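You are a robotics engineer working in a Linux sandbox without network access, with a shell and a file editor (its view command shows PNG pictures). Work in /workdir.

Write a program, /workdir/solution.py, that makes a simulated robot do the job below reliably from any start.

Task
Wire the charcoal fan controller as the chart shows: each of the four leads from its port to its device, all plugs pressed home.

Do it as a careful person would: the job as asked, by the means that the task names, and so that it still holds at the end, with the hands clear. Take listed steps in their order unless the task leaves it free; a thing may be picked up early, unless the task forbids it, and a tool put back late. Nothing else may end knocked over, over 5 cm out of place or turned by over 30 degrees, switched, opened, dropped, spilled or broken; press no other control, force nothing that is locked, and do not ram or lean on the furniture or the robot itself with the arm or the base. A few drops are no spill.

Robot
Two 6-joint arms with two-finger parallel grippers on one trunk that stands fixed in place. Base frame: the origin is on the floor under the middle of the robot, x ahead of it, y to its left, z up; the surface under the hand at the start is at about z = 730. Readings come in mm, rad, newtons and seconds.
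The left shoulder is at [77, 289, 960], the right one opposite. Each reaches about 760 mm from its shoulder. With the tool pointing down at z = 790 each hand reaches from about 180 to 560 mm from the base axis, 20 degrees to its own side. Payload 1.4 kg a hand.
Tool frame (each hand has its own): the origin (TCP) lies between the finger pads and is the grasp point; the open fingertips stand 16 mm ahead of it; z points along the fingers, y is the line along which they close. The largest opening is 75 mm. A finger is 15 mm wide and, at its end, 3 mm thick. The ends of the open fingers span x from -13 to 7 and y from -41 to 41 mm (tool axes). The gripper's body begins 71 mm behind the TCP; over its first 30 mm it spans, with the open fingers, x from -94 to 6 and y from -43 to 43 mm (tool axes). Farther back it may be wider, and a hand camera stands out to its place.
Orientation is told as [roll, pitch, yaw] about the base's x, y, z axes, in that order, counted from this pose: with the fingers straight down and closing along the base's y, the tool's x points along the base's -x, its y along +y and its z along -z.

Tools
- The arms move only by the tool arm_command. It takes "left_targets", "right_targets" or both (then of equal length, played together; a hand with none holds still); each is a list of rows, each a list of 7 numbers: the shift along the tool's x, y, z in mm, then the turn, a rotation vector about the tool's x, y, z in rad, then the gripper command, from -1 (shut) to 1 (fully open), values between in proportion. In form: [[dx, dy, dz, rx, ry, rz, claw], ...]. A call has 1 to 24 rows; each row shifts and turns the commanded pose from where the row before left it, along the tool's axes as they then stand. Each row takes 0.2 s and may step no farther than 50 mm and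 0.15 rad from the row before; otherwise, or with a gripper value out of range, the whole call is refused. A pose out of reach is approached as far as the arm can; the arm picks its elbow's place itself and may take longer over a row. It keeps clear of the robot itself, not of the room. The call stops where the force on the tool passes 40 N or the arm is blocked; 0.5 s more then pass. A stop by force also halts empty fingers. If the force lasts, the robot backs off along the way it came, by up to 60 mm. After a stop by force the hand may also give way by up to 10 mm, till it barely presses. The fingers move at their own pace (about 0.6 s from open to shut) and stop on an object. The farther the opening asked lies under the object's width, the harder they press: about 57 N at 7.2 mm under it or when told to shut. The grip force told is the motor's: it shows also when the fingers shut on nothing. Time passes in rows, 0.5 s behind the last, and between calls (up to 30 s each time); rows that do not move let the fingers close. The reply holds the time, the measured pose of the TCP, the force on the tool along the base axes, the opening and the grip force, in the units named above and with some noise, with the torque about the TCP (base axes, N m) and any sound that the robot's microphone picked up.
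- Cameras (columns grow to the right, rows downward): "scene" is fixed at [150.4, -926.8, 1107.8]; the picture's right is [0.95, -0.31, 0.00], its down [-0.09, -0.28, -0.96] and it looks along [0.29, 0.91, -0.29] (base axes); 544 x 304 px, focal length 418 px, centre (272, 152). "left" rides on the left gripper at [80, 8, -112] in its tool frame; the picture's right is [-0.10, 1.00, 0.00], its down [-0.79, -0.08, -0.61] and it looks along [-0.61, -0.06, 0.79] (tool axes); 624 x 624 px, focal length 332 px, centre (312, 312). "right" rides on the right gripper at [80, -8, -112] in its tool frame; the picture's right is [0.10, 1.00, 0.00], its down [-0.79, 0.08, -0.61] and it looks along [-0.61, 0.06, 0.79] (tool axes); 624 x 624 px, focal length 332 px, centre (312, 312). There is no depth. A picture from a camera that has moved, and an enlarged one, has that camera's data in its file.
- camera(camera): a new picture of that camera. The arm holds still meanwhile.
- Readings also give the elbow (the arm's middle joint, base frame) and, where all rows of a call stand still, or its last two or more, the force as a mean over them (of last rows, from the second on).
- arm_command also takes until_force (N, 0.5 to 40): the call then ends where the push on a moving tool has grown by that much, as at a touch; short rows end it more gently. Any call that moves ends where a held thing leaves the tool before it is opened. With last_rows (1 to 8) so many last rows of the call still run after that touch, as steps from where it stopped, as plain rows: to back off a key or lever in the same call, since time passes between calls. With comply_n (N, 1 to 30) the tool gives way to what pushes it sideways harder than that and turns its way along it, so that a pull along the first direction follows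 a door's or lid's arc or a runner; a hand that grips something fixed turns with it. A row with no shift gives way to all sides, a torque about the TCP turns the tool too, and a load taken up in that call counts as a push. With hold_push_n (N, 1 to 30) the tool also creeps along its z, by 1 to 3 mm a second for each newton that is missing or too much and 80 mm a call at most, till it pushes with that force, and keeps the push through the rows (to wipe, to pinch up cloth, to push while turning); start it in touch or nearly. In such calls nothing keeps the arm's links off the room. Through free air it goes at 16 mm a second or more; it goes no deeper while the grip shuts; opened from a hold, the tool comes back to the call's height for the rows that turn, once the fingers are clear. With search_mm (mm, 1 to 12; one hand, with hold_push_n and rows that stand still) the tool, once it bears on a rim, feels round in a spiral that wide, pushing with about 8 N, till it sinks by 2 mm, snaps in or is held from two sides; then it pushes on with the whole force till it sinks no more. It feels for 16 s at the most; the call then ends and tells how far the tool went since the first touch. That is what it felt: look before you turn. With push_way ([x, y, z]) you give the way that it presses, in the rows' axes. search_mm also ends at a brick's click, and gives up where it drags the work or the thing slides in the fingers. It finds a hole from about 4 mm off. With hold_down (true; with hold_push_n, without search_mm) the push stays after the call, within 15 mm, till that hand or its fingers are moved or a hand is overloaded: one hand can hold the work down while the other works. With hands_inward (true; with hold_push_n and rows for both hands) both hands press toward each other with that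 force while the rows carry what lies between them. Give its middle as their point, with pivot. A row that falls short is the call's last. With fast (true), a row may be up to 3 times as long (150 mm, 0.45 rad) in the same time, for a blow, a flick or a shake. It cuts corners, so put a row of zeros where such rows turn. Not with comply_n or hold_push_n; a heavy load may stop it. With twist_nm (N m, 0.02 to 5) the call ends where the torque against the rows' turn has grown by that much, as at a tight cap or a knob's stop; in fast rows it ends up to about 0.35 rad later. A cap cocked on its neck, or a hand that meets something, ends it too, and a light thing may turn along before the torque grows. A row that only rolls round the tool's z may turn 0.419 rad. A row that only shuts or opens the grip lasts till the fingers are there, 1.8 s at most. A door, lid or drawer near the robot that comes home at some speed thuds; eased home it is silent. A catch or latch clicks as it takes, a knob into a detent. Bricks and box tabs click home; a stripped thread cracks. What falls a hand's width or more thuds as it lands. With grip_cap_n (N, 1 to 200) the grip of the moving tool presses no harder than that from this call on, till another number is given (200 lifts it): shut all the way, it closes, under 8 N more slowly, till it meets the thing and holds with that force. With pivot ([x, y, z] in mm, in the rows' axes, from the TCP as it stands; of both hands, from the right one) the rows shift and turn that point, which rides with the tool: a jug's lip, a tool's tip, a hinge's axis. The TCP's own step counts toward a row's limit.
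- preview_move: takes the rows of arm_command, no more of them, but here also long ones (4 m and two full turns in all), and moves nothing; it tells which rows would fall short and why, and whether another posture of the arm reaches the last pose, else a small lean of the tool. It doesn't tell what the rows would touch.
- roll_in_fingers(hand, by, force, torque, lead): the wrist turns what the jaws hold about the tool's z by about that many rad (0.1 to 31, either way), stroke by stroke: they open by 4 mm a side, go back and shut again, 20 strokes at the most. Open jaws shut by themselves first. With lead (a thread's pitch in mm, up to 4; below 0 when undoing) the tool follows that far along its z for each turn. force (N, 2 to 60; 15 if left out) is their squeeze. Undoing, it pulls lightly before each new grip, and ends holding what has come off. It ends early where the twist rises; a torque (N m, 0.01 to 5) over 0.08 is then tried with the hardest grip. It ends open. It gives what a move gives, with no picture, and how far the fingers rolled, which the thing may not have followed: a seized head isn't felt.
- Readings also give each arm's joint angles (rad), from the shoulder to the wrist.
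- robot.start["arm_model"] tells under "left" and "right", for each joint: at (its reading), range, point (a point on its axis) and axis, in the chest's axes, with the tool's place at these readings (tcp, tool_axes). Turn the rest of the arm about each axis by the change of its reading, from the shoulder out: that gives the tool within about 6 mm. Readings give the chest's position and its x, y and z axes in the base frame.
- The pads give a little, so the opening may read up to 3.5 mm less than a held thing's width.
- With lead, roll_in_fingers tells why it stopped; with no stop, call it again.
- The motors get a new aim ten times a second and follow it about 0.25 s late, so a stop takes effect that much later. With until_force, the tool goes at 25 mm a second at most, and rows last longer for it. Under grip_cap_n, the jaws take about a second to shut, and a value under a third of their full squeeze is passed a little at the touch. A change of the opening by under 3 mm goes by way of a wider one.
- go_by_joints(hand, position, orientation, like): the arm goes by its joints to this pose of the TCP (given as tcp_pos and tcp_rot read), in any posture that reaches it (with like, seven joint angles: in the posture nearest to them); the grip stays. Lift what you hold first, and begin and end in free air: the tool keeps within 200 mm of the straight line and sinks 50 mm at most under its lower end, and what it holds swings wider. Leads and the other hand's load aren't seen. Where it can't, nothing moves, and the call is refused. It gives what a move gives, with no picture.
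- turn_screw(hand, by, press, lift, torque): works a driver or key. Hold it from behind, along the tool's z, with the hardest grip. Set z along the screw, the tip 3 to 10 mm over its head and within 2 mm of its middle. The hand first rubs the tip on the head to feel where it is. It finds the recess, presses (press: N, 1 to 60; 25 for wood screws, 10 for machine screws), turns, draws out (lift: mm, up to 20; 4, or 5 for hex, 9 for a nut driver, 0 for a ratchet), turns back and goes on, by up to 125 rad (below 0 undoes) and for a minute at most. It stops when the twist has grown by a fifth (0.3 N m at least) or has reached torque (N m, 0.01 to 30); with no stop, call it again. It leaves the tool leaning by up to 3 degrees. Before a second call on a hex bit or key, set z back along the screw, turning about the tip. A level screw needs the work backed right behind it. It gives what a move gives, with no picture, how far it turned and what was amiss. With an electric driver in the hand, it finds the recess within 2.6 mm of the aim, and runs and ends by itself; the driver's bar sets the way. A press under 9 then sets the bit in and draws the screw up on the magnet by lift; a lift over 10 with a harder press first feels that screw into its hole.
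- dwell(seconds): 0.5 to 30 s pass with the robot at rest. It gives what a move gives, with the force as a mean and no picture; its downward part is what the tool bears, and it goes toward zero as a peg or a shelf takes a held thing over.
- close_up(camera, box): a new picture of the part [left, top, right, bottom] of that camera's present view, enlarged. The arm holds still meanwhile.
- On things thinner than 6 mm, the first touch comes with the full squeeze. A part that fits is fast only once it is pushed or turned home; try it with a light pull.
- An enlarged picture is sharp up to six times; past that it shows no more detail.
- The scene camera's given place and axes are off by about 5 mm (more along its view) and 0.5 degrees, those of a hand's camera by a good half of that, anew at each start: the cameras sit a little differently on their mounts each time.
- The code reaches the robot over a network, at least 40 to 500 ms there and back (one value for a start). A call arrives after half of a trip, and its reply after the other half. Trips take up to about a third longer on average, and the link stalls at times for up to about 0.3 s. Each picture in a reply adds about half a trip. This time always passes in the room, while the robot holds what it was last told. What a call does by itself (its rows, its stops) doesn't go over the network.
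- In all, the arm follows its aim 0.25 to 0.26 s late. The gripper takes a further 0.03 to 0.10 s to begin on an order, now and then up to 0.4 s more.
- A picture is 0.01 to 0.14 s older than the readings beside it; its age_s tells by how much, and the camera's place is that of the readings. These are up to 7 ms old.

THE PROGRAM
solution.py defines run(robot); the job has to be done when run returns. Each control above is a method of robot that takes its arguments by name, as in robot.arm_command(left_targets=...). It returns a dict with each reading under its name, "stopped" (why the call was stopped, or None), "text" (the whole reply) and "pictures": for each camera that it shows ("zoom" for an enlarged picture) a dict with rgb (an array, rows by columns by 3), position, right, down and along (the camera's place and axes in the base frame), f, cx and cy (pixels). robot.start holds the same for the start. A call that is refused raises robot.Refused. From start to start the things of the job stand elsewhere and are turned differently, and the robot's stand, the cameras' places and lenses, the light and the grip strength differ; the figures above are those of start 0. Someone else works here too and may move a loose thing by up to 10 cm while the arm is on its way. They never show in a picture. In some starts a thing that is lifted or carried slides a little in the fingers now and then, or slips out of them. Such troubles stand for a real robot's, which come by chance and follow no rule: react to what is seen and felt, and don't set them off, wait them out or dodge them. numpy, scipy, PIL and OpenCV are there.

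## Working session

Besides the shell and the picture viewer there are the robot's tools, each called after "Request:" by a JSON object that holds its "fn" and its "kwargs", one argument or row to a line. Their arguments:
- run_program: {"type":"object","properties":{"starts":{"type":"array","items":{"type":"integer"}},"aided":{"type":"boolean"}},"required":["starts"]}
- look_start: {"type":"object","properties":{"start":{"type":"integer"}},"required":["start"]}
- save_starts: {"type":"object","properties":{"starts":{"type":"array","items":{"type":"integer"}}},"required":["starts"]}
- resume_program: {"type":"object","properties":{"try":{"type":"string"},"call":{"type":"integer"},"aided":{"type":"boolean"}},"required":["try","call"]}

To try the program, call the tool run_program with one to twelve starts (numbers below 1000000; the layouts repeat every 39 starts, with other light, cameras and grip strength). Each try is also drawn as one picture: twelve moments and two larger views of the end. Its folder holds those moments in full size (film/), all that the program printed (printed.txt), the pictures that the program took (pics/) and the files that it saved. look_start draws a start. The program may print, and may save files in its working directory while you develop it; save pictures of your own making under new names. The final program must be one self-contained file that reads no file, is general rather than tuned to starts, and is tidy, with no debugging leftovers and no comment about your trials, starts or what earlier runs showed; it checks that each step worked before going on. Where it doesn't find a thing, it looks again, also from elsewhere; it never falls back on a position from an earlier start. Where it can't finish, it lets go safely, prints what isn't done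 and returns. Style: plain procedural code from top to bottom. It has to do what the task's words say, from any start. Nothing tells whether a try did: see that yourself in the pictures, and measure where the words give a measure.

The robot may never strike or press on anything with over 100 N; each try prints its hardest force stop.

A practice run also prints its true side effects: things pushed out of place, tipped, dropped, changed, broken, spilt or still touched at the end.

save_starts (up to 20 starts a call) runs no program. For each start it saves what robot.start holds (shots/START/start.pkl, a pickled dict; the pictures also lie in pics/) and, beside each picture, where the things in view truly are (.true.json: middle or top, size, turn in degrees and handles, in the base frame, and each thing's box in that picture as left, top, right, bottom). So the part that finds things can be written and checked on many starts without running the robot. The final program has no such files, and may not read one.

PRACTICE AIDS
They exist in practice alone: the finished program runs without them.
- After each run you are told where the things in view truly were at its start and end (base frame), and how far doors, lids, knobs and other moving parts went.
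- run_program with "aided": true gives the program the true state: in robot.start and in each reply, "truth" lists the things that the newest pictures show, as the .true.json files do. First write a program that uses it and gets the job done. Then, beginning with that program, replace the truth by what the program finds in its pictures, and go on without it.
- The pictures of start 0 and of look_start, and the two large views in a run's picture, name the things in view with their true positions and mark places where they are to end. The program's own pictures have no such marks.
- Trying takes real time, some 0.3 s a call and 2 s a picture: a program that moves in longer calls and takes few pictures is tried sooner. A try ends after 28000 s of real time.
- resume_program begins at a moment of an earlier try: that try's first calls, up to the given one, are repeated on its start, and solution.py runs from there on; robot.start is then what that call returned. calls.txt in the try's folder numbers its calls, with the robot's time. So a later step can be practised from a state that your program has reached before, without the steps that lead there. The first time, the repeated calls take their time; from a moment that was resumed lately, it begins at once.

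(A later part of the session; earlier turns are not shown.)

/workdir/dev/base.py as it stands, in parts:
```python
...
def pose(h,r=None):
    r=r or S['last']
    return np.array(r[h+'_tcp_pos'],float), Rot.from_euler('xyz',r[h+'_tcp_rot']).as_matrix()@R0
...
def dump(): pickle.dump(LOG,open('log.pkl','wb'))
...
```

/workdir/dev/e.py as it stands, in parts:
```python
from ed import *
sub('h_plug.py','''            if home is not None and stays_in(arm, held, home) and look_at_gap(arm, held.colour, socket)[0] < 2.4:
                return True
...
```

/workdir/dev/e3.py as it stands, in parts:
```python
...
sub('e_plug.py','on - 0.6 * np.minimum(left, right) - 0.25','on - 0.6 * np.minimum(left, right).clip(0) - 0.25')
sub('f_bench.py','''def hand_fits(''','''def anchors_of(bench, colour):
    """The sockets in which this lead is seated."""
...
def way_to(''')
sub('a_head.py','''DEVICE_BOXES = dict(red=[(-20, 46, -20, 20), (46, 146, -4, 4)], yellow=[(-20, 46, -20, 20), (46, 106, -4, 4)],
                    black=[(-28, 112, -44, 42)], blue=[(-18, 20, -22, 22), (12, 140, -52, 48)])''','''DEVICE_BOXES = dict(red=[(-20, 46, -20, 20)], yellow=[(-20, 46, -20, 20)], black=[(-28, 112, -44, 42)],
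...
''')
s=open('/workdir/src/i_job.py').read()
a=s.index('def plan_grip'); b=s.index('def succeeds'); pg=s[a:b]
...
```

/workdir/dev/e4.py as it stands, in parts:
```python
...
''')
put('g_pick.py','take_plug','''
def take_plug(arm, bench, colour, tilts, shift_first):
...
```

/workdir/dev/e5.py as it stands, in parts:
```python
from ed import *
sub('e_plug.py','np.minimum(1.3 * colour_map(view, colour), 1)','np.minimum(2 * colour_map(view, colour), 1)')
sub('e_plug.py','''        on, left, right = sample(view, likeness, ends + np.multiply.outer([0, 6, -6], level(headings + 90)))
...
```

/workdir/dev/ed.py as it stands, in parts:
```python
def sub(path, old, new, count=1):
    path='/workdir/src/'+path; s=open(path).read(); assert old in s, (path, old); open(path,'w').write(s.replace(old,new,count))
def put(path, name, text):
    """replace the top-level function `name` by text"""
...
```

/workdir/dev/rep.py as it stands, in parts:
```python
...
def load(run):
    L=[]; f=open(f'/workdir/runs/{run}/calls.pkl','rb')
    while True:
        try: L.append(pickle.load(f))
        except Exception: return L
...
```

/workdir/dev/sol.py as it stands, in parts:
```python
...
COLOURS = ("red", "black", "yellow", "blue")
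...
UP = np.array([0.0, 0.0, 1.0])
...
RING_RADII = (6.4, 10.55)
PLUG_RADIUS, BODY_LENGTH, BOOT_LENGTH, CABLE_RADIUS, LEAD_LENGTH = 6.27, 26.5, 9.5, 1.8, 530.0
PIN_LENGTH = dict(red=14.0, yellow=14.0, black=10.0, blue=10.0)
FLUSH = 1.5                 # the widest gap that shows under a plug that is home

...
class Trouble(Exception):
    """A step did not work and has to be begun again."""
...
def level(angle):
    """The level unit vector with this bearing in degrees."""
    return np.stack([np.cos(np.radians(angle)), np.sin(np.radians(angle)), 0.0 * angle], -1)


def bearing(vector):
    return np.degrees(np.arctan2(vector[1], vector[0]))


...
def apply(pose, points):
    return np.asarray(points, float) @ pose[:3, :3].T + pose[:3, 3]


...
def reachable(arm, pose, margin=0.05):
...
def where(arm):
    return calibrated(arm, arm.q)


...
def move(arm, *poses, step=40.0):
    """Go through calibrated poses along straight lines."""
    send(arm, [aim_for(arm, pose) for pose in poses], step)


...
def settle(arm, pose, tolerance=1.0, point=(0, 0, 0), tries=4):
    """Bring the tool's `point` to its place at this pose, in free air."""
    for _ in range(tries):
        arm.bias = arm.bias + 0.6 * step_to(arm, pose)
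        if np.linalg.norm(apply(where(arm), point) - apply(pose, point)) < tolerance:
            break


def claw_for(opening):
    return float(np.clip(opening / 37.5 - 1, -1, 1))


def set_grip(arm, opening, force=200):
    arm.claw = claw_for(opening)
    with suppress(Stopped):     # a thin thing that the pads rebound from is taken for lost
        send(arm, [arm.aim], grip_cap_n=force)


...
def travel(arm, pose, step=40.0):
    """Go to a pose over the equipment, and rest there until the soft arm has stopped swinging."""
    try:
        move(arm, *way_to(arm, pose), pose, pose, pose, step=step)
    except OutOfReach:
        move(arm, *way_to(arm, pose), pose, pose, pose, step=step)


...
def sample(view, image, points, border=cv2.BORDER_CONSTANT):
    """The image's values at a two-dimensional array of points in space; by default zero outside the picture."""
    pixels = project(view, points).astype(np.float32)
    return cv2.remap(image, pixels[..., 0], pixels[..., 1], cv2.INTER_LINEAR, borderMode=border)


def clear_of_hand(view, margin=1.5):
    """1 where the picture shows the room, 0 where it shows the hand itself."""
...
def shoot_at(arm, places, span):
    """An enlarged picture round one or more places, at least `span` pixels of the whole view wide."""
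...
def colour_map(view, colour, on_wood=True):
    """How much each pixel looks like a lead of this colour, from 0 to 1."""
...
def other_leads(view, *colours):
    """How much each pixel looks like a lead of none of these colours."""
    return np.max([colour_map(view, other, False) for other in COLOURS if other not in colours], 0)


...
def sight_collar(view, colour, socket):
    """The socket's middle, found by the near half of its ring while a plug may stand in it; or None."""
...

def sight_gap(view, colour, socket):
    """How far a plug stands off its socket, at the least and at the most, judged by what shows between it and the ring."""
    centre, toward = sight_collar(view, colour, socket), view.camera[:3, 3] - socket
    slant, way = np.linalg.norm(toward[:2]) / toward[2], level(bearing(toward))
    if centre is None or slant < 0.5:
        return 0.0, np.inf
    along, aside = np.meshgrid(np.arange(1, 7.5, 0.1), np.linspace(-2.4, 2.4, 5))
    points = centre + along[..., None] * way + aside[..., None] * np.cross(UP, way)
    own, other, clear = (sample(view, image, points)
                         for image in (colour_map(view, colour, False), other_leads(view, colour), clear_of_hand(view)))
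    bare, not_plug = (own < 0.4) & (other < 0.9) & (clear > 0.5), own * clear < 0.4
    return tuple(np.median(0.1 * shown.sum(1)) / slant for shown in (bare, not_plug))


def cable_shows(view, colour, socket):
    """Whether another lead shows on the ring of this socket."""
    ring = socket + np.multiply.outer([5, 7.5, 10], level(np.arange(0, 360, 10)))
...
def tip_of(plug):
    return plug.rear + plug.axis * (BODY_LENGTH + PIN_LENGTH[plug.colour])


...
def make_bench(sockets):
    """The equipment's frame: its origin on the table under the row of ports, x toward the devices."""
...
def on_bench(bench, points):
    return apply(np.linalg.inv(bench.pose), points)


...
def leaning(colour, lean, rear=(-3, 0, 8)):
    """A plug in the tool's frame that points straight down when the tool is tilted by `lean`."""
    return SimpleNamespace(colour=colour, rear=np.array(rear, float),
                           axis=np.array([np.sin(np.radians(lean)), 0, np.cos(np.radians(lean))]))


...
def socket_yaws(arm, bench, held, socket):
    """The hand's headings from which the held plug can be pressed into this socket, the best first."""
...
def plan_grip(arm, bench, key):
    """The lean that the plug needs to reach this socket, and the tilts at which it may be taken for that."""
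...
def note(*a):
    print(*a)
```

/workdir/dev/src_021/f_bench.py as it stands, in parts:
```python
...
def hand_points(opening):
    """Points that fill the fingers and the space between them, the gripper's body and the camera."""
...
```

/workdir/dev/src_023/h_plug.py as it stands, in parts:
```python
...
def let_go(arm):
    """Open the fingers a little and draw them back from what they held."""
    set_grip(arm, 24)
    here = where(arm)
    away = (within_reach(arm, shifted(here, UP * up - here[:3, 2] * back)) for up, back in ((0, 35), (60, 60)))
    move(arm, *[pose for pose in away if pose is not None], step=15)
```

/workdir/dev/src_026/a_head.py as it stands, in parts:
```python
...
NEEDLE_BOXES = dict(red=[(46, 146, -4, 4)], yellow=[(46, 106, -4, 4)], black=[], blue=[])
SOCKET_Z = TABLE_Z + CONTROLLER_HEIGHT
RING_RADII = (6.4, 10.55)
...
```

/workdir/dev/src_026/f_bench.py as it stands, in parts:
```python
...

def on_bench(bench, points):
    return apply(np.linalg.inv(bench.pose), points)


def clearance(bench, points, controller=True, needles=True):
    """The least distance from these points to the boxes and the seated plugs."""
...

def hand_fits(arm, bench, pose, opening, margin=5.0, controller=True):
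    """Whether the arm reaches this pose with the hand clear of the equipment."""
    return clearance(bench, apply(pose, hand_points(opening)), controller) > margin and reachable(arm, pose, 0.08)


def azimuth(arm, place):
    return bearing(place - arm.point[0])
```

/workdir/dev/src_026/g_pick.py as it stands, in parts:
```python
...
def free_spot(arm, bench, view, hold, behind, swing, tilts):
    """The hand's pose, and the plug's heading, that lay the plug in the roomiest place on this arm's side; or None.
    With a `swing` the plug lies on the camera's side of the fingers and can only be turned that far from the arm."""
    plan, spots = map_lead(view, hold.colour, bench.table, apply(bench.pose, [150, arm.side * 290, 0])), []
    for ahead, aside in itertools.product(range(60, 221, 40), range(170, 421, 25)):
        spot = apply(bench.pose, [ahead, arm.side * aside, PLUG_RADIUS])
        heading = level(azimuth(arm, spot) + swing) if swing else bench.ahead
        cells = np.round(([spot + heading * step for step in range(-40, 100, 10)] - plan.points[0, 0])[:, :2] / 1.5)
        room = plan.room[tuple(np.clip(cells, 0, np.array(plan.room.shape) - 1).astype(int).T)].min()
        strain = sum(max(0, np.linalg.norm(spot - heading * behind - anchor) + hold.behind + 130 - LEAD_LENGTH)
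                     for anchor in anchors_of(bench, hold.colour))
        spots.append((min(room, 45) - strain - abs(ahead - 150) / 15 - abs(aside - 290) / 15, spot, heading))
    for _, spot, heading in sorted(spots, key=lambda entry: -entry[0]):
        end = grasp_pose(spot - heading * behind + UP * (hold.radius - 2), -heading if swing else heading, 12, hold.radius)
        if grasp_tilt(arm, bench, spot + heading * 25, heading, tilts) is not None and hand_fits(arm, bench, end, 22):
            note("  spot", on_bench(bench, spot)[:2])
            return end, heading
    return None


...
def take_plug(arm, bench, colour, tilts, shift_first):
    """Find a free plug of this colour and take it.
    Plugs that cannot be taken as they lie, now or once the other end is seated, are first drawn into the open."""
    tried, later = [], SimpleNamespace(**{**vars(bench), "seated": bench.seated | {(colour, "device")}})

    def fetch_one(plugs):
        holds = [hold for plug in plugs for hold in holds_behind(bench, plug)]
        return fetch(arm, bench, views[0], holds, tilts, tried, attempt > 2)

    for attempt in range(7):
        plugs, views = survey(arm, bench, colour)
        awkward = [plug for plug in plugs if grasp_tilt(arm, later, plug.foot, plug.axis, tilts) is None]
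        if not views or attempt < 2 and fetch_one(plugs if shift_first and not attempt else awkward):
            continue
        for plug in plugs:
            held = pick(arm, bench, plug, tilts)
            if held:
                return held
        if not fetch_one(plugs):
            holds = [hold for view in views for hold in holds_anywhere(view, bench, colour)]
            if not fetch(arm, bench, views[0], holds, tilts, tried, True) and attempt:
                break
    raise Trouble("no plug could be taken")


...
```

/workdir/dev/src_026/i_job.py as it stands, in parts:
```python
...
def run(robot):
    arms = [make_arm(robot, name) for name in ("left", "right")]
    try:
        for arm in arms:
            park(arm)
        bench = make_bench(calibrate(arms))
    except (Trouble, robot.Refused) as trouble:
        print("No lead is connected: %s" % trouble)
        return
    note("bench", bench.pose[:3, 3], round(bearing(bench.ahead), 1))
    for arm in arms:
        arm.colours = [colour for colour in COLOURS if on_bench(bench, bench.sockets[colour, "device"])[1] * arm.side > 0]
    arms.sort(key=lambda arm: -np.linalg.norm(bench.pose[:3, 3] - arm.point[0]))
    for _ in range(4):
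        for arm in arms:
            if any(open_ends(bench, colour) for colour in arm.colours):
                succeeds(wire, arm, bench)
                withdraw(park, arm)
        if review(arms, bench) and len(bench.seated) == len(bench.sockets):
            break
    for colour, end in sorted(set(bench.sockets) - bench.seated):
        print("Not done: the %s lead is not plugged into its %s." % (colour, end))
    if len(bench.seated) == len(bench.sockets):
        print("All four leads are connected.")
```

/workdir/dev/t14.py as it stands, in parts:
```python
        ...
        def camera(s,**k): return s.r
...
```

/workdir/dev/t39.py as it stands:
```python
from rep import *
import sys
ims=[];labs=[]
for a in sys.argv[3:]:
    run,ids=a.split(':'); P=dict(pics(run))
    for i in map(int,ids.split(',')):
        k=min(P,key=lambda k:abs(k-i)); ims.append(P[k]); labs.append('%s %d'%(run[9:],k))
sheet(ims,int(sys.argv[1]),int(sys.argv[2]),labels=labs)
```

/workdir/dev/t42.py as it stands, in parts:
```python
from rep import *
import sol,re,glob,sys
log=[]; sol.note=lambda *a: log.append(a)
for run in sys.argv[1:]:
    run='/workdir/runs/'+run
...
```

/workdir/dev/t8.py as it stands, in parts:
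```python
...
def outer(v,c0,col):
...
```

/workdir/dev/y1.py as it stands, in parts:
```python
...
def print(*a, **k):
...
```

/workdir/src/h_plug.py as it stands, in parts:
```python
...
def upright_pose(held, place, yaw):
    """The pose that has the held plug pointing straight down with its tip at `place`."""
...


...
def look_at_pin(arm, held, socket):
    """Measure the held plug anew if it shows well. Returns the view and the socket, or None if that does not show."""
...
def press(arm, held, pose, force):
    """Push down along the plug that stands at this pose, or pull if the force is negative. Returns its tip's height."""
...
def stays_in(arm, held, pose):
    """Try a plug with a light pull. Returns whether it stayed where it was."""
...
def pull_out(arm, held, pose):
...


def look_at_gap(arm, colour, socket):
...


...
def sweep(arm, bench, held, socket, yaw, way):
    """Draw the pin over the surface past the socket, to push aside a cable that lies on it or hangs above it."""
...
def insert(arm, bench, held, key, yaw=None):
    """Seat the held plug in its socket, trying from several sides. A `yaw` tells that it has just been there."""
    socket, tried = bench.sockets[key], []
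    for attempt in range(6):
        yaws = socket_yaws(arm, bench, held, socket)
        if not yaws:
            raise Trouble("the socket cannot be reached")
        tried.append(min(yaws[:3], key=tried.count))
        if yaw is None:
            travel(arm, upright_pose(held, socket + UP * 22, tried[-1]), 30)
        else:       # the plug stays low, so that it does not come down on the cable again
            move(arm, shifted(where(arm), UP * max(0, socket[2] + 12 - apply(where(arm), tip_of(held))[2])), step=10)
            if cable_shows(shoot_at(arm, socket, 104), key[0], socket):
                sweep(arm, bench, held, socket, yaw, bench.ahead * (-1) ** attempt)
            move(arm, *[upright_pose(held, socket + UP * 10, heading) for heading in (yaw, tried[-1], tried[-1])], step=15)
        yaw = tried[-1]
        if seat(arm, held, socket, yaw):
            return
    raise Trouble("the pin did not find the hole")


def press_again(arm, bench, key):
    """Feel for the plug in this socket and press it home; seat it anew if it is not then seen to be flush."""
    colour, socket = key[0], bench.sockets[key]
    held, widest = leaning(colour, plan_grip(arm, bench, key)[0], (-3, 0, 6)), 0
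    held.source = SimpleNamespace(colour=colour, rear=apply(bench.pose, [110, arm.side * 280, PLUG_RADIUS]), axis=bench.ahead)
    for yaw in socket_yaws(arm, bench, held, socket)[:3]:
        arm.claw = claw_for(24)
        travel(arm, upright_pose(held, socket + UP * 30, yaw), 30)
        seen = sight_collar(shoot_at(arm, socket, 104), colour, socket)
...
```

```bash
cd /workdir/dev; (time python t14.py 026_start15 026_start21 026_start22) 2>&1 | grep -v '^$' | head -5
cat > t44.py <<'E'
from rep import *
import sol
arms,bench,cal,views=pickle.load(open('/workdir/runs/026_start15/views.pkl','rb'))
for a in arms: a.base=np.eye(4); a.offset=np.zeros(6)
loc={k:on_bench(bench,v) for k,v in bench.sockets.items()}
for x in (285,335,385,435):
  for y in (-80,-30,20,70):
    b=make_bench({k:v+[x,y,730] for k,v in loc.items()})
    out=[]
    for first in (0,1):
        b.seated=set(); o=[]
        for arm in (arms if first==0 else arms[::-1]):
            for c in (('blue','black') if arm.side>0 else ('red','yellow')):
                for e in ('device','port'):
                    b.seated|={(c2,e2) for c2 in (('blue','black') if arm.side>0 else ('red','yellow')) if c2!=c for e2 in ('device','port')}
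                    b.seated-={(c,e)}
                    try:
                        lean,t=plan_grip(arm,b,(c,e)); ys=socket_yaws(arm,b,leaning(c,lean-4),b.sockets[c,e])
                        o.append('%s%s%d/%d'%(c[:3],e[0],lean,len(ys)))
                    except Trouble: o.append(c[:3]+e[0]+'X')
                    b.seated.add((c,e))
        out.append(' '.join(k for k in o if k[3]=='p'))
    print(x,y,' L first:',out[0],'| R first:',out[1])
E
python t44.py
```

```text
026_start15 [284.  -80.3 732.4] 301
026_start21 [333.5 -30.7 730.9] 299
026_start22 [285.  -37.5 730.5] 328
real	1m6.515s
user	1m9.509s
285 -80  L first: blup22/3 blap22/3 redp22/3 yelp22/6 | R first: redp22/3 yelp22/6 blup22/3 blap22/3
285 -30  L first: blup22/3 blap22/3 redp22/3 yelp22/4 | R first: redp22/3 yelp22/4 blup22/3 blap22/3
285 20  L first: blup22/4 blap22/3 redp22/3 yelp22/3 | R first: redp22/3 yelp22/3 blup22/4 blap22/3
285 70  L first: blup22/3 blap22/5 redp22/3 yelp22/4 | R first: redp22/3 yelp22/4 blup22/3 blap22/5
335 -80  L first: blup22/5 blap22/6 redp22/7 yelp22/9 | R first: redp22/7 yelp22/9 blup22/5 blap22/6
335 -30  L first: blup22/6 blap22/6 redp22/6 yelp22/7 | R first: redp22/6 yelp22/7 blup22/6 blap22/6
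335 20  L first: blup22/6 blap22/7 redp22/6 yelp22/7 | R first: redp22/6 yelp22/7 blup22/6 blap22/7
335 70  L first: blup22/6 blap22/9 redp22/6 yelp22/6 | R first: redp22/6 yelp22/6 blup22/6 blap22/9
385 -80  L first: blup28/7 blap22/9 redp22/9 yelp22/9 | R first: redp22/9 yelp22/9 blup28/6 blap22/9
385 -30  L first: blup22/8 blap22/9 redp22/9 yelp22/9 | R first: redp22/9 yelp22/9 blup22/8 blap22/9
385 20  L first: blup22/9 blap22/9 redp22/9 yelp22/9 | R first: redp22/9 yelp22/9 blup22/9 blap22/9
385 70  L first: blup22/9 blap22/9 redp28/7 yelp22/9 | R first: redp28/7 yelp22/9 blup22/9 blap22/9
435 -80  L first: blup34/5 blap22/8 redp22/9 yelp22/9 | R first: redp22/9 yelp22/9 blup34/3 blap22/8
435 -30  L first: blup28/7 blap22/9 redp22/9 yelp22/9 | R first: redp22/9 yelp22/9 blup28/6 blap22/9
435 20  L first: blup22/9 blap22/9 redp22/6 yelp22/9 | R first: redp22/6 yelp22/9 blup22/9 blap22/9
435 70  L first: blup22/9 blap22/9 redp34/5 yelp22/8 | R first: redp34/6 yelp22/8 blup22/9 blap22/9
```

```bash
cd /workdir/dev; cat > t45.py <<'E'
import re,glob
for run in sorted(glob.glob('/workdir/runs/02[3-6]_*')):
    L=open(run+'/notes.txt').read().split('\n'); key=None; st={}; order=[]; b=''
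    for l in L:
        if ' bench ' in l: b=l.split('bench')[1]
        if 'FORCED' in l: break
        if ' review ' in l: key=None
        if ' == ' in l:
            k=re.findall(r"'(\w+)'",l)[:2]; key=k[0][:3]+k[1][0]; st.setdefault(key,[0,0,0]); 
            if k[0][:3] not in order: order.append(k[0][:3])
        if key:
            if ' hover ' in l: st[key][0]+=1
            if ' peck ' in l: st[key][1]+=1
            if ' sweep ' in l: st[key][2]+=1
    xy=re.findall(r'-?\d+\.?\d*',b)[:2]
    print(run[14:17],run[23:].ljust(2),[round(float(v)) for v in xy],*order,'|',*['%s:%d/%d/%d'%(k,*v) for k,v in st.items() if v[0]>1 or v[1]>2])
E
python t45.py
```

```text
023 0  [284, -31] bla blu yel red | yeld:1/3/0 yelp:1/3/0
023 1  [290, -76] bla blu yel red | redp:2/1/0 yelp:2/9/0
023 13 [386, -38] bla blu yel red | blap:2/7/0
023 17 [387, -30] bla blu yel red |
023 18 [435, 20] yel red bla blu |
023 23 [336, 71] yel red bla blu | yelp:2/7/0
023 25 [337, 75] yel red bla blu |
023 35 [437, 74] yel red bla blu | redd:1/3/0
023 36 [384, 19] yel red bla blu | yelp:3/13/0
023 38 [286, 72] yel red bla blu | blud:1/3/0
023 6  [280, -30] bla blu yel red | redp:3/1/0
023 8  [384, 74] yel red bla blu | blup:2/10/0
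024 13 [386, -38] bla blu yel red | blad:2/2/0
024 17 [387, -30] blu bla yel red | blap:3/3/0
024 18 [435, 20] yel red blu bla |
024 2  [285, -77] blu bla yel red | yelp:1/4/0 redp:4/7/0
024 23 [336, 71] yel red blu bla | yelp:4/14/0 blud:2/1/0
024 25 [337, 75] yel red blu bla | blap:2/1/0
024 3  [336, 13] red yel blu bla | redp:4/3/0
024 36 [384, 19] yel red blu bla |
024 38 [285, 72] yel red blu bla | redd:2/1/0
024 4  [335, -29] bla blu yel red | yelp:2/2/0
024 5  [336, 20] yel red blu bla | yelp:2/2/0
024 8  [384, 74] yel red blu bla |
025 1  [290, -76] blu bla yel red |
025 10 [282, 25] yel red blu bla | redp:1/3/0
025 11 [335, -26] blu bla yel red | yeld:1/3/0 yelp:2/6/0 redp:2/2/1
025 13 [386, -38] bla blu yel red | yeld:1/3/0 redd:1/3/0
025 14 [282, 17] yel red blu bla | redp:3/11/1 blud:1/5/0 blad:2/6/1
025 15 [284, -80] blu bla yel red | yelp:8/24/5 redp:10/4/7
025 16 [335, -35] blu bla yel red | yelp:3/11/1 redp:2/3/1
025 18 [435, 20] yel red blu bla |
025 19 [334, 23] yel red blu bla |
025 2  [285, -77] blu bla yel red | yelp:6/13/4 redp:1/3/0
025 25 [337, 75] yel red blu bla | redp:1/3/0
025 4  [334, -29] bla blu yel red |
026 10 [282, 25] yel red blu bla | yeld:7/27/0
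026 15 [284, -80] blu bla yel red | yeld:2/6/0 redp:2/1/1
026 20 [384, 18] yel red blu bla | redd:1/4/0
026 21 [334, -31] blu bla yel red | yeld:1/3/0
026 22 [285, -38] blu bla yel red |
026 24 [332, -38] blu bla yel red |
026 26 [284, -86] blu bla yel red | yelp:4/6/0 redp:2/3/1
026 27 [281, -21] blu bla red yel | blap:2/1/1 yeld:1/3/0 yelp:1/3/0
026 28 [333, 26] yel red blu bla |
026 29 [336, -32] bla blu yel red | redd:1/3/0
026 30 [280, -88] blu bla yel red |
026 31 [385, 22] yel red blu bla | redp:1/3/0
```

```bash
cd /workdir/dev; for r in 026_start21 026_start15; do grep -n -A22 "== ('red', 'port')" ../runs/$r/notes.txt | grep -E "hover|peck|home|gap|sweep|miss" | head -8; done; grep -E "hover|peck|home|gap|sweep|review" ../runs/026_start21/notes.txt | tail -32 | head -16
```

```text
193-544 hover 75 [-1.2  5.9 -1.6] None
194-550 peck [-0.6  0.4 -1.5]
196-551   miss [-4.5 -0.1] -1.8 False
197-554 home 0 19 snap 12.4 0 0
199-558   gap red 0.0 inf
202-563   gap black 0.3 0.3
388-779   gap black 0.5 0.5
390-780   gap black 0.0 0.0
174-511 hover 75 None None
175-513   sweep 50 -180
178-521 hover 90 None [0.4 2.3 0.4]
179-527 peck [-0.8  0.8 -1.3]
181-528   miss [-0.2  1.2] -0.4 False
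182-538 home 0 22 snap 16.7 -9 0
184-542   gap red 0.0 inf
581 review right 0 [('red', 'port')]
582   gap red 0.5 4.2
583 review right -70 [('red', 'port')]
584   gap red 0.0 inf
585 review right -18 [('red', 'port')]
586   gap red 0.0 inf
676 review left -35 [('black', 'device'), ('black', 'port'), ('blue', 'device'), ('blue', 'port'), ('red', 'device'), ('yellow', 'device'), ('yellow', 'port')]
677   gap black 0.5 0.5
678   gap black 0.0 0.0
679   gap blue 0.0 0.0
680   gap blue 0.0 0.0
681   gap red 0.0 0.0
682   gap yellow 0.0 inf
683   gap yellow 0.5 0.5
684 review left 0 [('yellow', 'device')]
685   gap yellow 0.0 0.0
```

```bash
cd /workdir/dev; python t39.py 4 300 026_start21:541,544,551,558 026_start15:508,512,521,542
```

```text
(no output)
```

View /workdir/view/t.png

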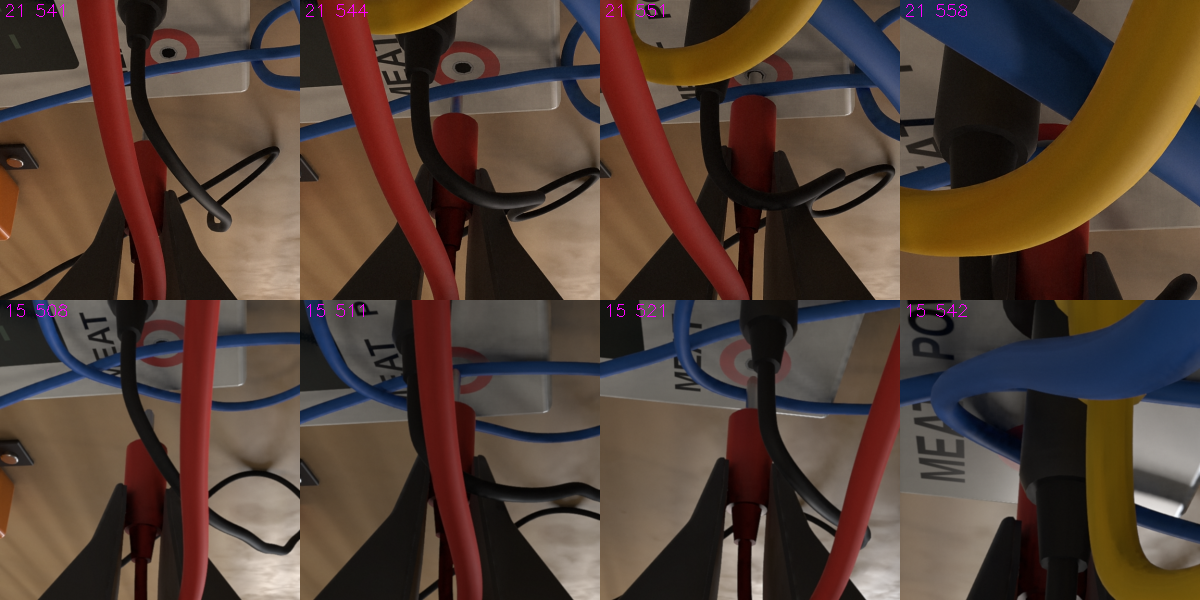

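```bash
cd /workdir/dev; cat ed.py; cat > e14.py <<'E'
from ed import *
sub('f_bench.py','''def on_bench(bench, points):''','''def with_seated(bench, seated):
    """The bench as it would be with just these plugs seated."""
    return SimpleNamespace(**{**vars(bench), "seated": seated})


def on_bench(bench, points):''')
sub('g_pick.py','''tried, later = [], SimpleNamespace(**{**vars(bench), "seated": bench.seated | {(colour, "device")}})''','''tried, later = [], with_seated(bench, bench.seated | {(colour, "device")})''')
put('h_plug.py','sweep','''def sweep(arm, bench, held, socket, yaw, attempt):
    """Draw the pin outward over the surface past the socket, to push aside a cable that lies on it or hangs above it."""
    outward = np.sign(on_bench(bench, socket)[1])
    for angle, far in itertools.product(np.roll([135, 90, 180, 45, 0], 1 - attempt), (70, 50, 30)):
        way = level(bearing(bench.ahead) + outward * angle)
        poses = [upright_pose(held, socket + np.cross(UP, way) * outward * 6 + way * along + UP * height, yaw)
                 for along, height in ((-16, 10), (-16, 0), (far / 2, 0), (far, 0), (far, 12))]
        if all(hand_fits(arm, bench, pose, 12, 3) for pose in poses):
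            note("  sweep", far, round(bearing(way)))
            move(arm, poses[0], step=15)
            settle(arm, poses[1], 1.5, tip_of(held), 2)
            move(arm, *poses[2:], step=10)
            return
''')
sub('h_plug.py','sweep(arm, bench, held, socket, yaw, bench.ahead * (-1) ** attempt)','sweep(arm, bench, held, socket, yaw, attempt)')
put('h_plug.py','press_again','''def grip_seated(arm, bench, held, key):
    """Close the fingers on the plug that should stand in this socket. Returns the hand's heading.
    If they find nothing there from any side, the plug no longer counts as seated."""
    socket, widths = bench.sockets[key], []
    for yaw in socket_yaws(arm, with_seated(bench, bench.seated - {key}), held, socket)[:3]:
        arm.claw = claw_for(24)
        travel(arm, upright_pose(held, socket + UP * 30, yaw), 30)
        seen = sight_collar(shoot_at(arm, socket, 104), held.colour, socket)
        for height in (22, 0):
            place = (socket if seen is None else seen) + UP * (height - PIN_LENGTH[held.colour])
            settle(arm, upright_pose(held, place, yaw), 1.0, held.rear, 2)
        set_grip(arm, 0, 10)
        note("felt", key, round(yaw), arm.opening)
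        if 10 < arm.opening < 13:
            set_grip(arm, 0)
            return yaw
        widths.append(arm.opening)
        let_go(arm)
    if widths and max(widths) < 10:
        bench.seated.remove(key)
    raise Trouble("the %s plug was not felt in its %s" % key)


def press_again(arm, bench, key):
    """Take hold of the plug in this socket and press it home; seat it anew if it is not then seen to be flush."""
    colour, socket = key[0], bench.sockets[key]
    held = leaning(colour, plan_grip(arm, with_seated(bench, bench.seated - {key}), key)[0], (-3, 0, 6))
    held.source = SimpleNamespace(colour=colour, rear=apply(bench.pose, [110, arm.side * 280, PLUG_RADIUS]), axis=bench.ahead)
    yaw = grip_seated(arm, bench, held, key)
    bench.seated.remove(key)
    arm.held, pose = held, where(arm)
    look_at_pin(arm, held, socket)
    press(arm, held, pose, 19)
    if not (stays_in(arm, held, pose) and look_at_gap(arm, colour, socket)[1] < FLUSH):
        pull_out(arm, held, pose)
        insert(arm, bench, held, key, yaw)
    bench.seated.add(key)
    arm.held = None
''')
sub('i_job.py','''    arms.sort(key=lambda arm: -np.linalg.norm(bench.pose[:3, 3] - arm.point[0]))
''','''    arms.sort(key=lambda arm: "blue" in arm.colours)     # the blower's lead comes to lie across the ports
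''')
E
python e14.py; cd ..; ./build.sh y2; cd dev; python t42.py 026_start15 026_start21 026_start22 025_start13 025_start16 025_start2 025_start11 025_start1 025_start4 025_start14
```

```text
def sub(path, old, new, count=1):
    path='/workdir/src/'+path; s=open(path).read(); assert old in s, (path, old); open(path,'w').write(s.replace(old,new,count))
def put(path, name, text):
    """replace the top-level function `name` by text"""
    import re
    path='/workdir/src/'+path; s=open(path).read(); a=s.index('def %s('%name); assert a==0 or s[a-1]=='\n'
    m=re.search(r'\n\n\n(def |# ---|class )',s[a:]); b=a+m.start()+1 if m else len(s)
    text=text.strip('\n')
    s=s[:a]+text+'\n'+s[b:] if text else s[:a]+s[b+2:]
    open(path,'w').write(s)
15 422yelp:2.3/2.3 542redp:0.0/inf 552Rredp:1.0/4.2 553Ryeld:0.0/inf 556Rredp:2.2/2.4 559Rredp:1.4/3.2 561Rredp:1.5/2.6 564Rredp:2.1/2.9 566Rredp:2.2/2.7 568Rredp:0.0/inf 570Rredp:2.2/2.7
21 458yelp:1.9/1.9 558redp:0.0/inf 568Rredp:0.4/8.0 569Ryeld:0.0/inf 572Rredp:3.5/3.6 575Rredp:3.3/3.3 577Rredp:3.3/3.3 580Rredp:1.5/4.1 582Rredp:0.5/4.2 584Rredp:0.0/inf 586Rredp:0.0/inf 682Ryeld:0.0/inf
22 525redp:0.0/inf 893Rblap:4.3/4.3 896Rredp:0.2/2.3 900Rblap:5.3/5.3 903Rblap:0.0/inf 905Rblap:4.9/4.9 908Rblap:3.4/5.3 910Rblap:4.9/5.2 912Rblap:0.4/4.9 914Rblap:3.0/4.2
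13 676redp:2.5/4.1 686Rredp:1.4/4.4 687Ryeld:0.0/inf 688Ryelp:0.5/3.2 690Rredp:2.6/4.0 694Rredp:2.1/4.1 696Rredp:0.5/5.9 699Rredp:1.7/4.1 701Rredp:3.6/4.0 703Rredp:0.0/inf 705Rredp:0.0/inf
16 412yelp:0.0/inf 517redp:0.2/1.4 557redp:0.2/2.7 568Ryeld:0.0/inf 569Ryelp:0.0/6.4 572Ryelp:0.6/7.6 574Ryelp:0.0/inf
t2 436yelp:2.2/2.2 511yelp:0.0/5.5 627redp:0.0/inf 633Rblap:0.0/6.2 637Rredp:0.6/3.8 639Ryelp:0.3/5.8 642Rredp:0.5/7.1
11 628redp:0.0/5.6 640Ryelp:0.0/inf
t1 460redp:0.0/inf 470Rredp:0.4/9.3 471Ryeld:0.0/inf 480Rredp:1.8/10.6 483Rredp:0.2/2.0
t4 393yelp:1.3/1.3 500Ryeld:0.0/inf 504Ryelp:1.0/4.6 506Ryelp:0.0/inf
14 336yelp:1.3/1.3 468redp:0.0/inf 880blap:0.0/inf 886Rblap:2.4/2.4
```

```bash
cd /workdir/dev; cat t43.py; cat > t46.py <<'E'
from rep import *
import sol,re,glob,sys
sol.note=lambda *a: None
out=[]
for run in sorted(glob.glob('/workdir/runs/02[56]*/views.pkl')):
    run=run[:-10]
    arms,bench,cal,views=pickle.load(open(run+'/views.pkl','rb')); V={v.i:v for v in views}; rev=False
    for l in open(run+'/notes.txt'):
        if ' == ' in l: key=tuple(re.findall(r"'(\w+)'",l)[:2]); rev=False
        if ' review ' in l: rev=True; keys=[tuple(k) for k in re.findall(r"\('(\w+)', '(\w+)'\)",l)]
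        if ' gap ' in l:
            if rev: key=keys.pop(0)
            v=V[int(l.split()[0])]
            out.append((run[14:],rev,key,bench.sockets[key],v))
pickle.dump(out,open('gaps.pkl','wb')); print(len(out))
print([t for t in out[5][4].truth][:3])
E
python t46.py
```

```text
from rep import *
import sys,re
# true state of the eight sockets at the first review's end, and at the end
HOME={('red','device'):771,('yellow','device'):771,('blue','device'):779,('black','device'):783,('red','port'):777.4,('yellow','port'):777.4,('blue','port'):779.4,('black','port'):779.4}
PY=dict(red=60,black=20,yellow=-20,blue=-60); DY=dict(red=-70,black=170,yellow=-160,blue=55)
for run in sys.argv[1:]:
    notes=open(f'/workdir/runs/{run}/notes.txt').read().split('\n')
    b=[float(x) for x in re.findall(r'-?\d+\.?\d*',notes[0].split('bench')[1])[:2]]
    forced=[int(l.split()[0]) for l in notes if 'FORCED' in l]
    rev=[int(l.split()[0]) for l in notes if ' review ' in l][:1]
    state={}; t=0; out=[]
    with open(f'/workdir/runs/{run}/calls.pkl','rb') as f:
        i=0
        while True:
            try: n,k,r=pickle.load(f)
            except EOFError: break
            t=r.get('time',t)
            for key in HOME:
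                p=np.array(b)+([0,PY[key[0]]] if key[1]=='port' else [145,DY[key[0]]])
                for x in (r.get('truth') or []):
                    if x['name']==key[0]+' plug' and np.linalg.norm(np.array(x['centre'][:2])-p)<14 and x['centre'][2]<HOME[key]+12: state[key]=x['centre'][2]-HOME[key]
            if i in forced: out.append('forced@%d t%d '%(i,t)+' '.join('%+.0f'%state.get(k,99) for k in HOME))
            i+=1
    print(run,'rev',rev,*out,'| end t%d'%t,' '.join('%+.0f'%state.get(k,99) for k in HOME),'|',[l for l in notes if l][-2].split(' ',1)[1][:30])
283
[{'name': 'red lead', 'centre': [294.0, -392.0, 734.0], 'corners': [[399.0, -454.0, 736.0], [418.0, -418.0, 736.0], [201.0, -336.0, 732.0], [188.0, -371.0, 732.0]], 'top_z': 739.0}, {'name': 'red plug', 'centre': [441.0, -422.0, 736.0], 'size': [12.0, 12.0, 50.0], 'yaw': 80.0, 'tilt': 90, 'foot_top_z': [730.0, 743.0]}, {'name': 'red plug', 'centre': [420.0, -464.0, 736.0], 'size': [12.0, 12.0, 50.0], 'yaw': 63.0, 'tilt': 90, 'foot_top_z': [730.0, 743.0]}]
```

```bash
cd /workdir/dev; cat > t47.py <<'E'
from rep import *
import sol
sol.note=lambda *a: None
HOME={('red','device'):771,('yellow','device'):771,('blue','device'):779,('black','device'):783,('red','port'):777.4,('yellow','port'):777.4,('blue','port'):779.4,('black','port'):779.4}
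G=pickle.load(open('gaps.pkl','rb')); R=[]; 
for run,rev,key,s,v in G:
    v.rgb=v.rgb.astype(np.float32)
    h=[x['centre'][2]-HOME[key] for x in v.truth if x['name']==key[0]+' plug' and np.linalg.norm(np.array(x['centre'][:2])-s[:2])<16 and x['centre'][2]<HOME[key]+14]
    colour=key[0]; view=v
    centre, toward = sight_collar(view, colour, s), view.camera[:3, 3] - s
    slant, way = np.linalg.norm(toward[:2]) / toward[2], level(bearing(toward))
    if centre is None or slant<0.5: v.rgb=None; continue
    along, aside = np.meshgrid(np.arange(-3, 1.1, 0.1)-2, np.linspace(-4.8, 4.8, 9))
    along, aside = np.meshgrid(np.arange(-5.4, 1.1, 0.1), np.linspace(-4.8, 4.8, 9))
    points = centre + (along+np.sqrt(6.4**2-aside**2))[..., None] * way + aside[..., None] * np.cross(UP, way)
    own, other, clear = (sample(view, image, points) for image in (colour_map(view, colour, False), other_leads(view, colour), clear_of_hand(view)))
    bare, not_plug = (own < 0.4) & (other < 0.9) & (clear > 0.5), own * clear < 0.4
    R.append((run,v.i,rev,key,h[0] if h else None,0.1*bare.sum(1)/slant,0.1*not_plug.sum(1)/slant)); v.rgb=None
pickle.dump(R,open('gaplines.pkl','wb'))
E
python t47.py; cat > t48.py <<'E'
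import pickle,numpy as np
np.set_printoptions(precision=1,suppress=True,linewidth=200)
R=pickle.load(open('gaplines.pkl','rb'))
for name,f in dict(med5=lambda m:np.median(m[2:7]),med9=lambda m:np.median(m),p75=lambda m:np.sort(m)[6],p7_5=lambda m:np.sort(m[1:8])[5],p88=lambda m:np.sort(m)[7]).items():
    for rev in (True,False):
        S=[r for r in R if r[2]==rev and r[4] is not None]
        good=[f(r[6]) for r in S if r[4]<1.3]; bad=[(r[0][-10:],r[1],round(r[4]),round(f(r[6]),1)) for r in S if r[4]>=1.5]
        print(name,'rev' if rev else 'seat',len(good),'unconfirmed',sum(g>=1.5 for g in good),'bad',len(bad),'missed',[b for b in bad if b[3]<1.5])
E
python t48.py
```

```text
med5 rev 146 unconfirmed 13 bad 22 missed [('26_start22', 532, 2, np.float64(0.0)), ('26_start22', 547, 2, np.float64(0.0)), ('26_start22', 894, 2, np.float64(0.0))]
med5 seat 81 unconfirmed 6 bad 1 missed []
med9 rev 146 unconfirmed 12 bad 22 missed [('26_start22', 532, 2, np.float64(0.0)), ('26_start22', 547, 2, np.float64(0.0)), ('26_start22', 894, 2, np.float64(0.0))]
med9 seat 81 unconfirmed 6 bad 1 missed []
p75 rev 146 unconfirmed 23 bad 22 missed [('26_start22', 532, 2, np.float64(0.0)), ('26_start22', 547, 2, np.float64(0.0)), ('26_start22', 894, 2, np.float64(0.0))]
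p75 seat 81 unconfirmed 9 bad 1 missed []
p7_5 rev 146 unconfirmed 23 bad 22 missed [('26_start22', 532, 2, np.float64(0.0)), ('26_start22', 547, 2, np.float64(0.0)), ('26_start22', 894, 2, np.float64(0.0))]
p7_5 seat 81 unconfirmed 10 bad 1 missed []
p88 rev 146 unconfirmed 26 bad 22 missed [('26_start22', 532, 2, np.float64(0.0)), ('26_start22', 547, 2, np.float64(0.0)), ('26_start22', 894, 2, np.float64(0.0))]
p88 seat 81 unconfirmed 12 bad 1 missed []
```

```bash
cd /workdir/dev; python -c "
import pickle,numpy as np
np.set_printoptions(precision=1,suppress=True,linewidth=200)
for r in pickle.load(open('gaplines.pkl','rb')):
    if r[0].endswith('22') and r[3]==('blue','device'): print(r[1],r[4],r[5],r[6])
"; python t39.py 3 400 026_start22:532,547,894
```

```text
125 0.0 [0. 0. 0. 0. 0. 0. 0. 0. 0.] [0. 0. 0. 0. 0. 0. 0. 0. 0.]
532 2.0 [0. 0. 0. 0. 0. 0. 0. 0. 0.] [0. 0. 0. 0. 0. 0. 0. 0. 0.]
547 2.0 [0. 0. 0. 0. 0. 0. 0. 0. 0.] [0. 0. 0. 0. 0. 0. 0. 0. 0.]
894 2.0 [0. 0. 0. 0. 0. 0. 0. 0. 0.] [0. 0. 0. 0. 0. 0. 0. 0. 0.]
```

View /workdir/view/t.png

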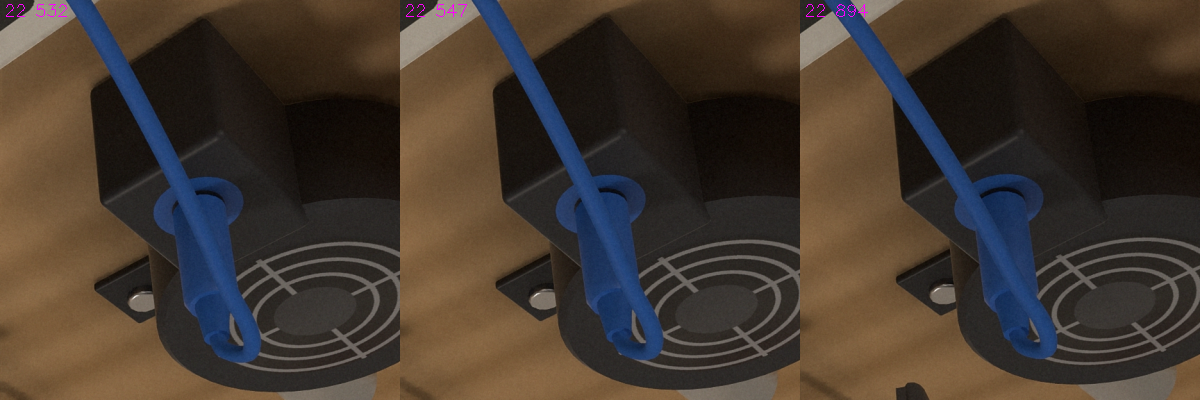

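```bash
cd /workdir/dev; python - <<'E'
s=open('t47.py').read()
s=s.replace("    R.append((run","""    light=view.rgb.sum(-1)
    ring=centre+np.multiply.outer([7.5,8.5,9.5],level(bearing(toward)+np.arange(-80,81,10)))
    rel=sample(view,light,points)/np.median(sample(view,light,ring))
    R.append((run""").replace("0.1*not_plug.sum(1)/slant))","0.1*not_plug.sum(1)/slant,own,other,clear,rel,slant))")
open('t47.py','w').write(s)
E
python t47.py; cat > t48.py <<'E'
import pickle,numpy as np
np.set_printoptions(precision=1,suppress=True,linewidth=200)
R=pickle.load(open('gaplines.pkl','rb'))
for thr in (0.25,0.35,0.45):
  for name,f in dict(med9=lambda m:np.median(m),p65=lambda m:np.sort(m)[5]).items():
    for rev in (True,):
        S=[r for r in R if r[4] is not None]
        def g(r):
            own,other,clear,rel,slant=r[7:]
            return f(0.1*((own*clear<0.4)|(rel<thr)).sum(1)/slant)
        good=[(r[3][0][:3],g(r)) for r in S if r[4]<1.3]; bad=[(r[0][-7:],r[1],round(r[4]),round(float(g(r)),1)) for r in S if r[4]>=1.5]
        print(thr,name,len(good),'unconf',{c:'%d/%d'%(sum(v>=1.5 for k,v in good if k==c),sum(k==c for k,v in good)) for c in ('red','yel','blu','bla')},'bad',len(bad),'missed',[b for b in bad if b[3]<1.5])
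for r in R:
    if r[0].endswith('22') and r[3]==('blue','device'): print(r[1],r[4],r[11].round(2),r[10].min(1)*10,(r[10]<0.45).sum(1))
E
python t48.py
```

```text
0.25 med9 227 unconf {'red': '8/52', 'yel': '9/63', 'blu': '0/53', 'bla': '2/59'} bad 23 missed [('start22', 532, 2, 0.2), ('start22', 547, 2, 0.0), ('start22', 894, 2, 0.7)]
0.25 p65 227 unconf {'red': '11/52', 'yel': '13/63', 'blu': '0/53', 'bla': '4/59'} bad 23 missed [('start22', 532, 2, 0.3), ('start22', 547, 2, 0.5), ('start22', 894, 2, 0.7)]
0.35 med9 227 unconf {'red': '8/52', 'yel': '9/63', 'blu': '0/53', 'bla': '4/59'} bad 23 missed [('start22', 532, 2, 0.7), ('start22', 547, 2, 0.4), ('start22', 894, 2, 1.1)]
0.35 p65 227 unconf {'red': '11/52', 'yel': '13/63', 'blu': '0/53', 'bla': '4/59'} bad 23 missed [('start22', 532, 2, 0.9), ('start22', 547, 2, 1.1), ('start22', 894, 2, 1.1)]
0.45 med9 227 unconf {'red': '8/52', 'yel': '9/63', 'blu': '0/53', 'bla': '4/59'} bad 23 missed [('start22', 532, 2, 1.2), ('start22', 547, 2, 1.2), ('start22', 894, 2, 1.2)]
0.45 p65 227 unconf {'red': '11/52', 'yel': '13/63', 'blu': '0/53', 'bla': '8/59'} bad 23 missed [('start22', 532, 2, 1.2), ('start22', 547, 2, 1.2), ('start22', 894, 2, 1.2)]
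125 0.0 1.16 [3.5 2.5 2.4 4.2 2.3 2.9 4.3 3.6 4.3] [2 2 3 2 2 2 1 1 1]
532 2.0 1.21 [ 1.5  2.2  1.9  1.6  2.2 10.3 11.8 10.2  3.7] [15 15 14 14 11  0  0  0 14]
547 2.0 1.2 [ 1.3  1.6  1.7  1.9  5.3 10.  11.2  7.6  3.3] [14 15 15 15  0  0  0  0 14]
894 2.0 1.23 [ 1.4  1.6  1.9  1.6  1.6  2.   2.   1.7 10.5] [16 17 14 14 14 15 15 16  0]
```

```bash
cd /workdir/dev; cat > t48.py <<'E'
import pickle,numpy as np
np.set_printoptions(precision=1,suppress=True,linewidth=250)
R=pickle.load(open('gaplines.pkl','rb'))
for thr in (0,0.5):
    def g(r):
        own,other,clear,rel,slant=r[7:]
        return np.median(0.1*((own*clear<0.4)|(rel<thr)).sum(1)/slant)
    for c in ('red','yellow','blue','black'):
        v=np.array([g(r) for r in R if r[2] and r[4] is not None and r[4]<1.3 and r[3][0]==c])
        print(thr,c,np.histogram(v,[0,.25,.5,.75,1,1.25,1.5,2,3,99])[0])
    print([round(float(g(r)),1) for r in R if r[4] is not None and r[4]>=1.3])
E
python t48.py
```

```text
0 red [26  4  0  0  0  1  1  0  4]
0 yellow [16 13  6  0  2  0  0  0  5]
0 blue [31  0  0  0  0  0  0  0  0]
0 black [19  1 12  1  2  0  0  1  1]
[4.2, 4.4, 4.2, 4.1, 4.4, 4.1, 4.0, 3.1, 2.4, 3.3, 2.6, 2.9, 2.7, 2.7, 6.1, 3.6, 3.3, 3.3, 4.1, 4.3, 0.0, 0.0, 0.0]
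0.5 red [25  5  0  0  0  0  1  0  5]
0.5 yellow [16 13  6  0  2  0  0  0  5]
0.5 blue [30  1  0  0  0  0  0  0  0]
0.5 black [ 0  2  5  6 13  6  1  1  3]
[4.2, 4.4, 4.2, 4.1, 4.7, 4.1, 4.0, 3.9, 2.4, 3.4, 2.7, 2.9, 2.7, 2.7, 6.4, 3.6, 3.3, 3.3, 4.1, 4.7, 1.2, 1.2, 1.3]
```

```bash
cd /workdir/dev; cat > e15.py <<'E'
from ed import *
put('e_plug.py','sight_gap','''def sight_gap(view, colour, socket):
    """How far a plug stands off its socket, at the least and at the most, judged by what shows between it and the ring."""
    centre, toward = sight_collar(view, colour, socket), view.camera[:3, 3] - socket
    slant, way = np.linalg.norm(toward[:2]) / toward[2], level(bearing(toward))
    if centre is None or slant < 0.5:
        return 0.0, np.inf
    along, aside = np.meshgrid(np.arange(-5.4, 1.5, 0.1), np.linspace(-4.8, 4.8, 9))
    along += np.sqrt(RING_RADII[0] ** 2 - aside ** 2)
    points = centre + along[..., None] * way + aside[..., None] * np.cross(UP, way)
    own, other, clear, light = (sample(view, image, points) for image in (
        colour_map(view, colour, False), other_leads(view, colour), clear_of_hand(view), view.rgb.sum(-1)))
    if colour != "black":       # the shadow in a gap takes on the ring's colour
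        own *= light > 0.5 * np.median(light[:, -1])
    bare, not_plug = (own < 0.4) & (other < 0.9) & (clear > 0.5), own * clear < 0.4
    return tuple(np.median(0.1 * shown.sum(1)) / slant for shown in (bare, not_plug))
''')
sub('a_head.py','FLUSH = 1.5 ','FLUSH = 1.1 ')
E
python e15.py; cd ..; ./build.sh y2; cd dev; cat > t49.py <<'E'
from rep import *
import sol
sol.note=lambda *a: None
HOME={('red','device'):771,('yellow','device'):771,('blue','device'):779,('black','device'):783,('red','port'):777.4,('yellow','port'):777.4,('blue','port'):779.4,('black','port'):779.4}
G=pickle.load(open('gaps.pkl','rb')); R=[]
for run,rev,key,s,v in G:
    v.rgb=v.rgb.astype(np.float32)
    h=[x['centre'][2]-HOME[key] for x in v.truth if x['name']==key[0]+' plug' and np.linalg.norm(np.array(x['centre'][:2])-s[:2])<16 and x['centre'][2]<HOME[key]+14]
    g=sight_gap(v,key[0],s); v.rgb=None
    if h: R.append((rev,key[0],h[0],*g))
for rev in (1,0):
  for c in COLOURS: print(rev,c,np.histogram([r[4] for r in R if r[0]==rev and r[1]==c and r[2]<1.3],[0,.25,.5,.75,1.1,1.5,2,3,99,np.inf])[0])
print([round(float(r[4]),1) for r in R if r[2]>=1.3])
print('seat rejects of good:',[r for r in R if not r[0] and r[2]<1.3 and r[3]>=1.1 and r[4]>=3])
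E
python t49.py
```

```text
1 red [26  3  0  0  1  1  0  5  0]
1 black [18  2 12  1  2  0  1  1  0]
1 yellow [16 13  6  2  0  0  0  5 10]
1 blue [31  0  0  0  0  0  0  0  0]
0 red [11  2  0  0  1  0  1  1  5]
0 black [18  2  0  1  1  0  0  0  1]
0 yellow [3 3 3 3 5 0 3 1 2]
0 blue [16  6  0  0  0  0  0  0  0]
[4.2, 4.4, 4.2, 4.1, 6.1, 4.1, 4.0, inf, inf, inf, 3.3, 2.4, 3.3, 2.6, 2.9, 2.7, inf, 2.7, inf, 6.1, 4.0, 3.3, 3.3, 4.1, 5.2, inf, inf, 1.2, 1.2, 1.2]
seat rejects of good: []
```

```bash
cd /workdir/dev; python t30.py 026_start22 026_start26 026_start10 2>&1 | cut -c1-220 | head -30
```

```text
026_start22 blud@148:+2/3° POP@686 blad@707:+4/4° blad@708:-1/64° blad@708:+4/4° blad@709:-1/64° blad@709:+4/4° blad@710:-1/64° blad@710:+4/4° blad@711:-1/64° blad@711:+4/4° blad@712:-1/64° blad@712:+4/4° blad@713:-1/64°
026_start26 yelp@513:-1/69° yelp@515:-4/88° yelp@523:+37/84° yelp@525:+34/84° yelp@526:+32/85° yelp@528:+30/84° yelp@529:+25/85° yelp@530:+23/85° yelp@614:+40/1° yelp@616:+19/4° yelp@619:+22/2° yelp@621:+20/1° yelp@623:+
026_start10 
```

```bash
cd /workdir/dev; cat > e16.py <<'E'
from ed import *
put('f_bench.py','hand_fits','''def hand_fits(arm, bench, pose, opening, margin=5.0, controller=True):
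    """Whether the arm reaches this pose with the hand clear of the equipment and of the chart."""
    points = apply(pose, hand_points(opening))
    return ((on_bench(bench, points) @ [1, 0, -CHART_SLOPE]).max() < CHART_FOOT
            and clearance(bench, points, controller) > margin and reachable(arm, pose, 0.08))
''')
sub('a_head.py','SOCKET_Z =','CHART_FOOT, CHART_SLOPE = 290.0, 0.72       # the chart leans back behind the devices\nSOCKET_Z =')
sub('g_pick.py','range(170, 421, 25)','range(170, 396, 25)')
sub('h_plug.py','look_at_gap(arm, colour, socket)[1] < FLUSH):','look_at_gap(arm, colour, socket)[1] < 2 * FLUSH):')
E
python e16.py; cd ..; ./build.sh y2; cd dev; python lint.py; cp -r ../src src_027
```

```text
unused set()
long lines 10
```

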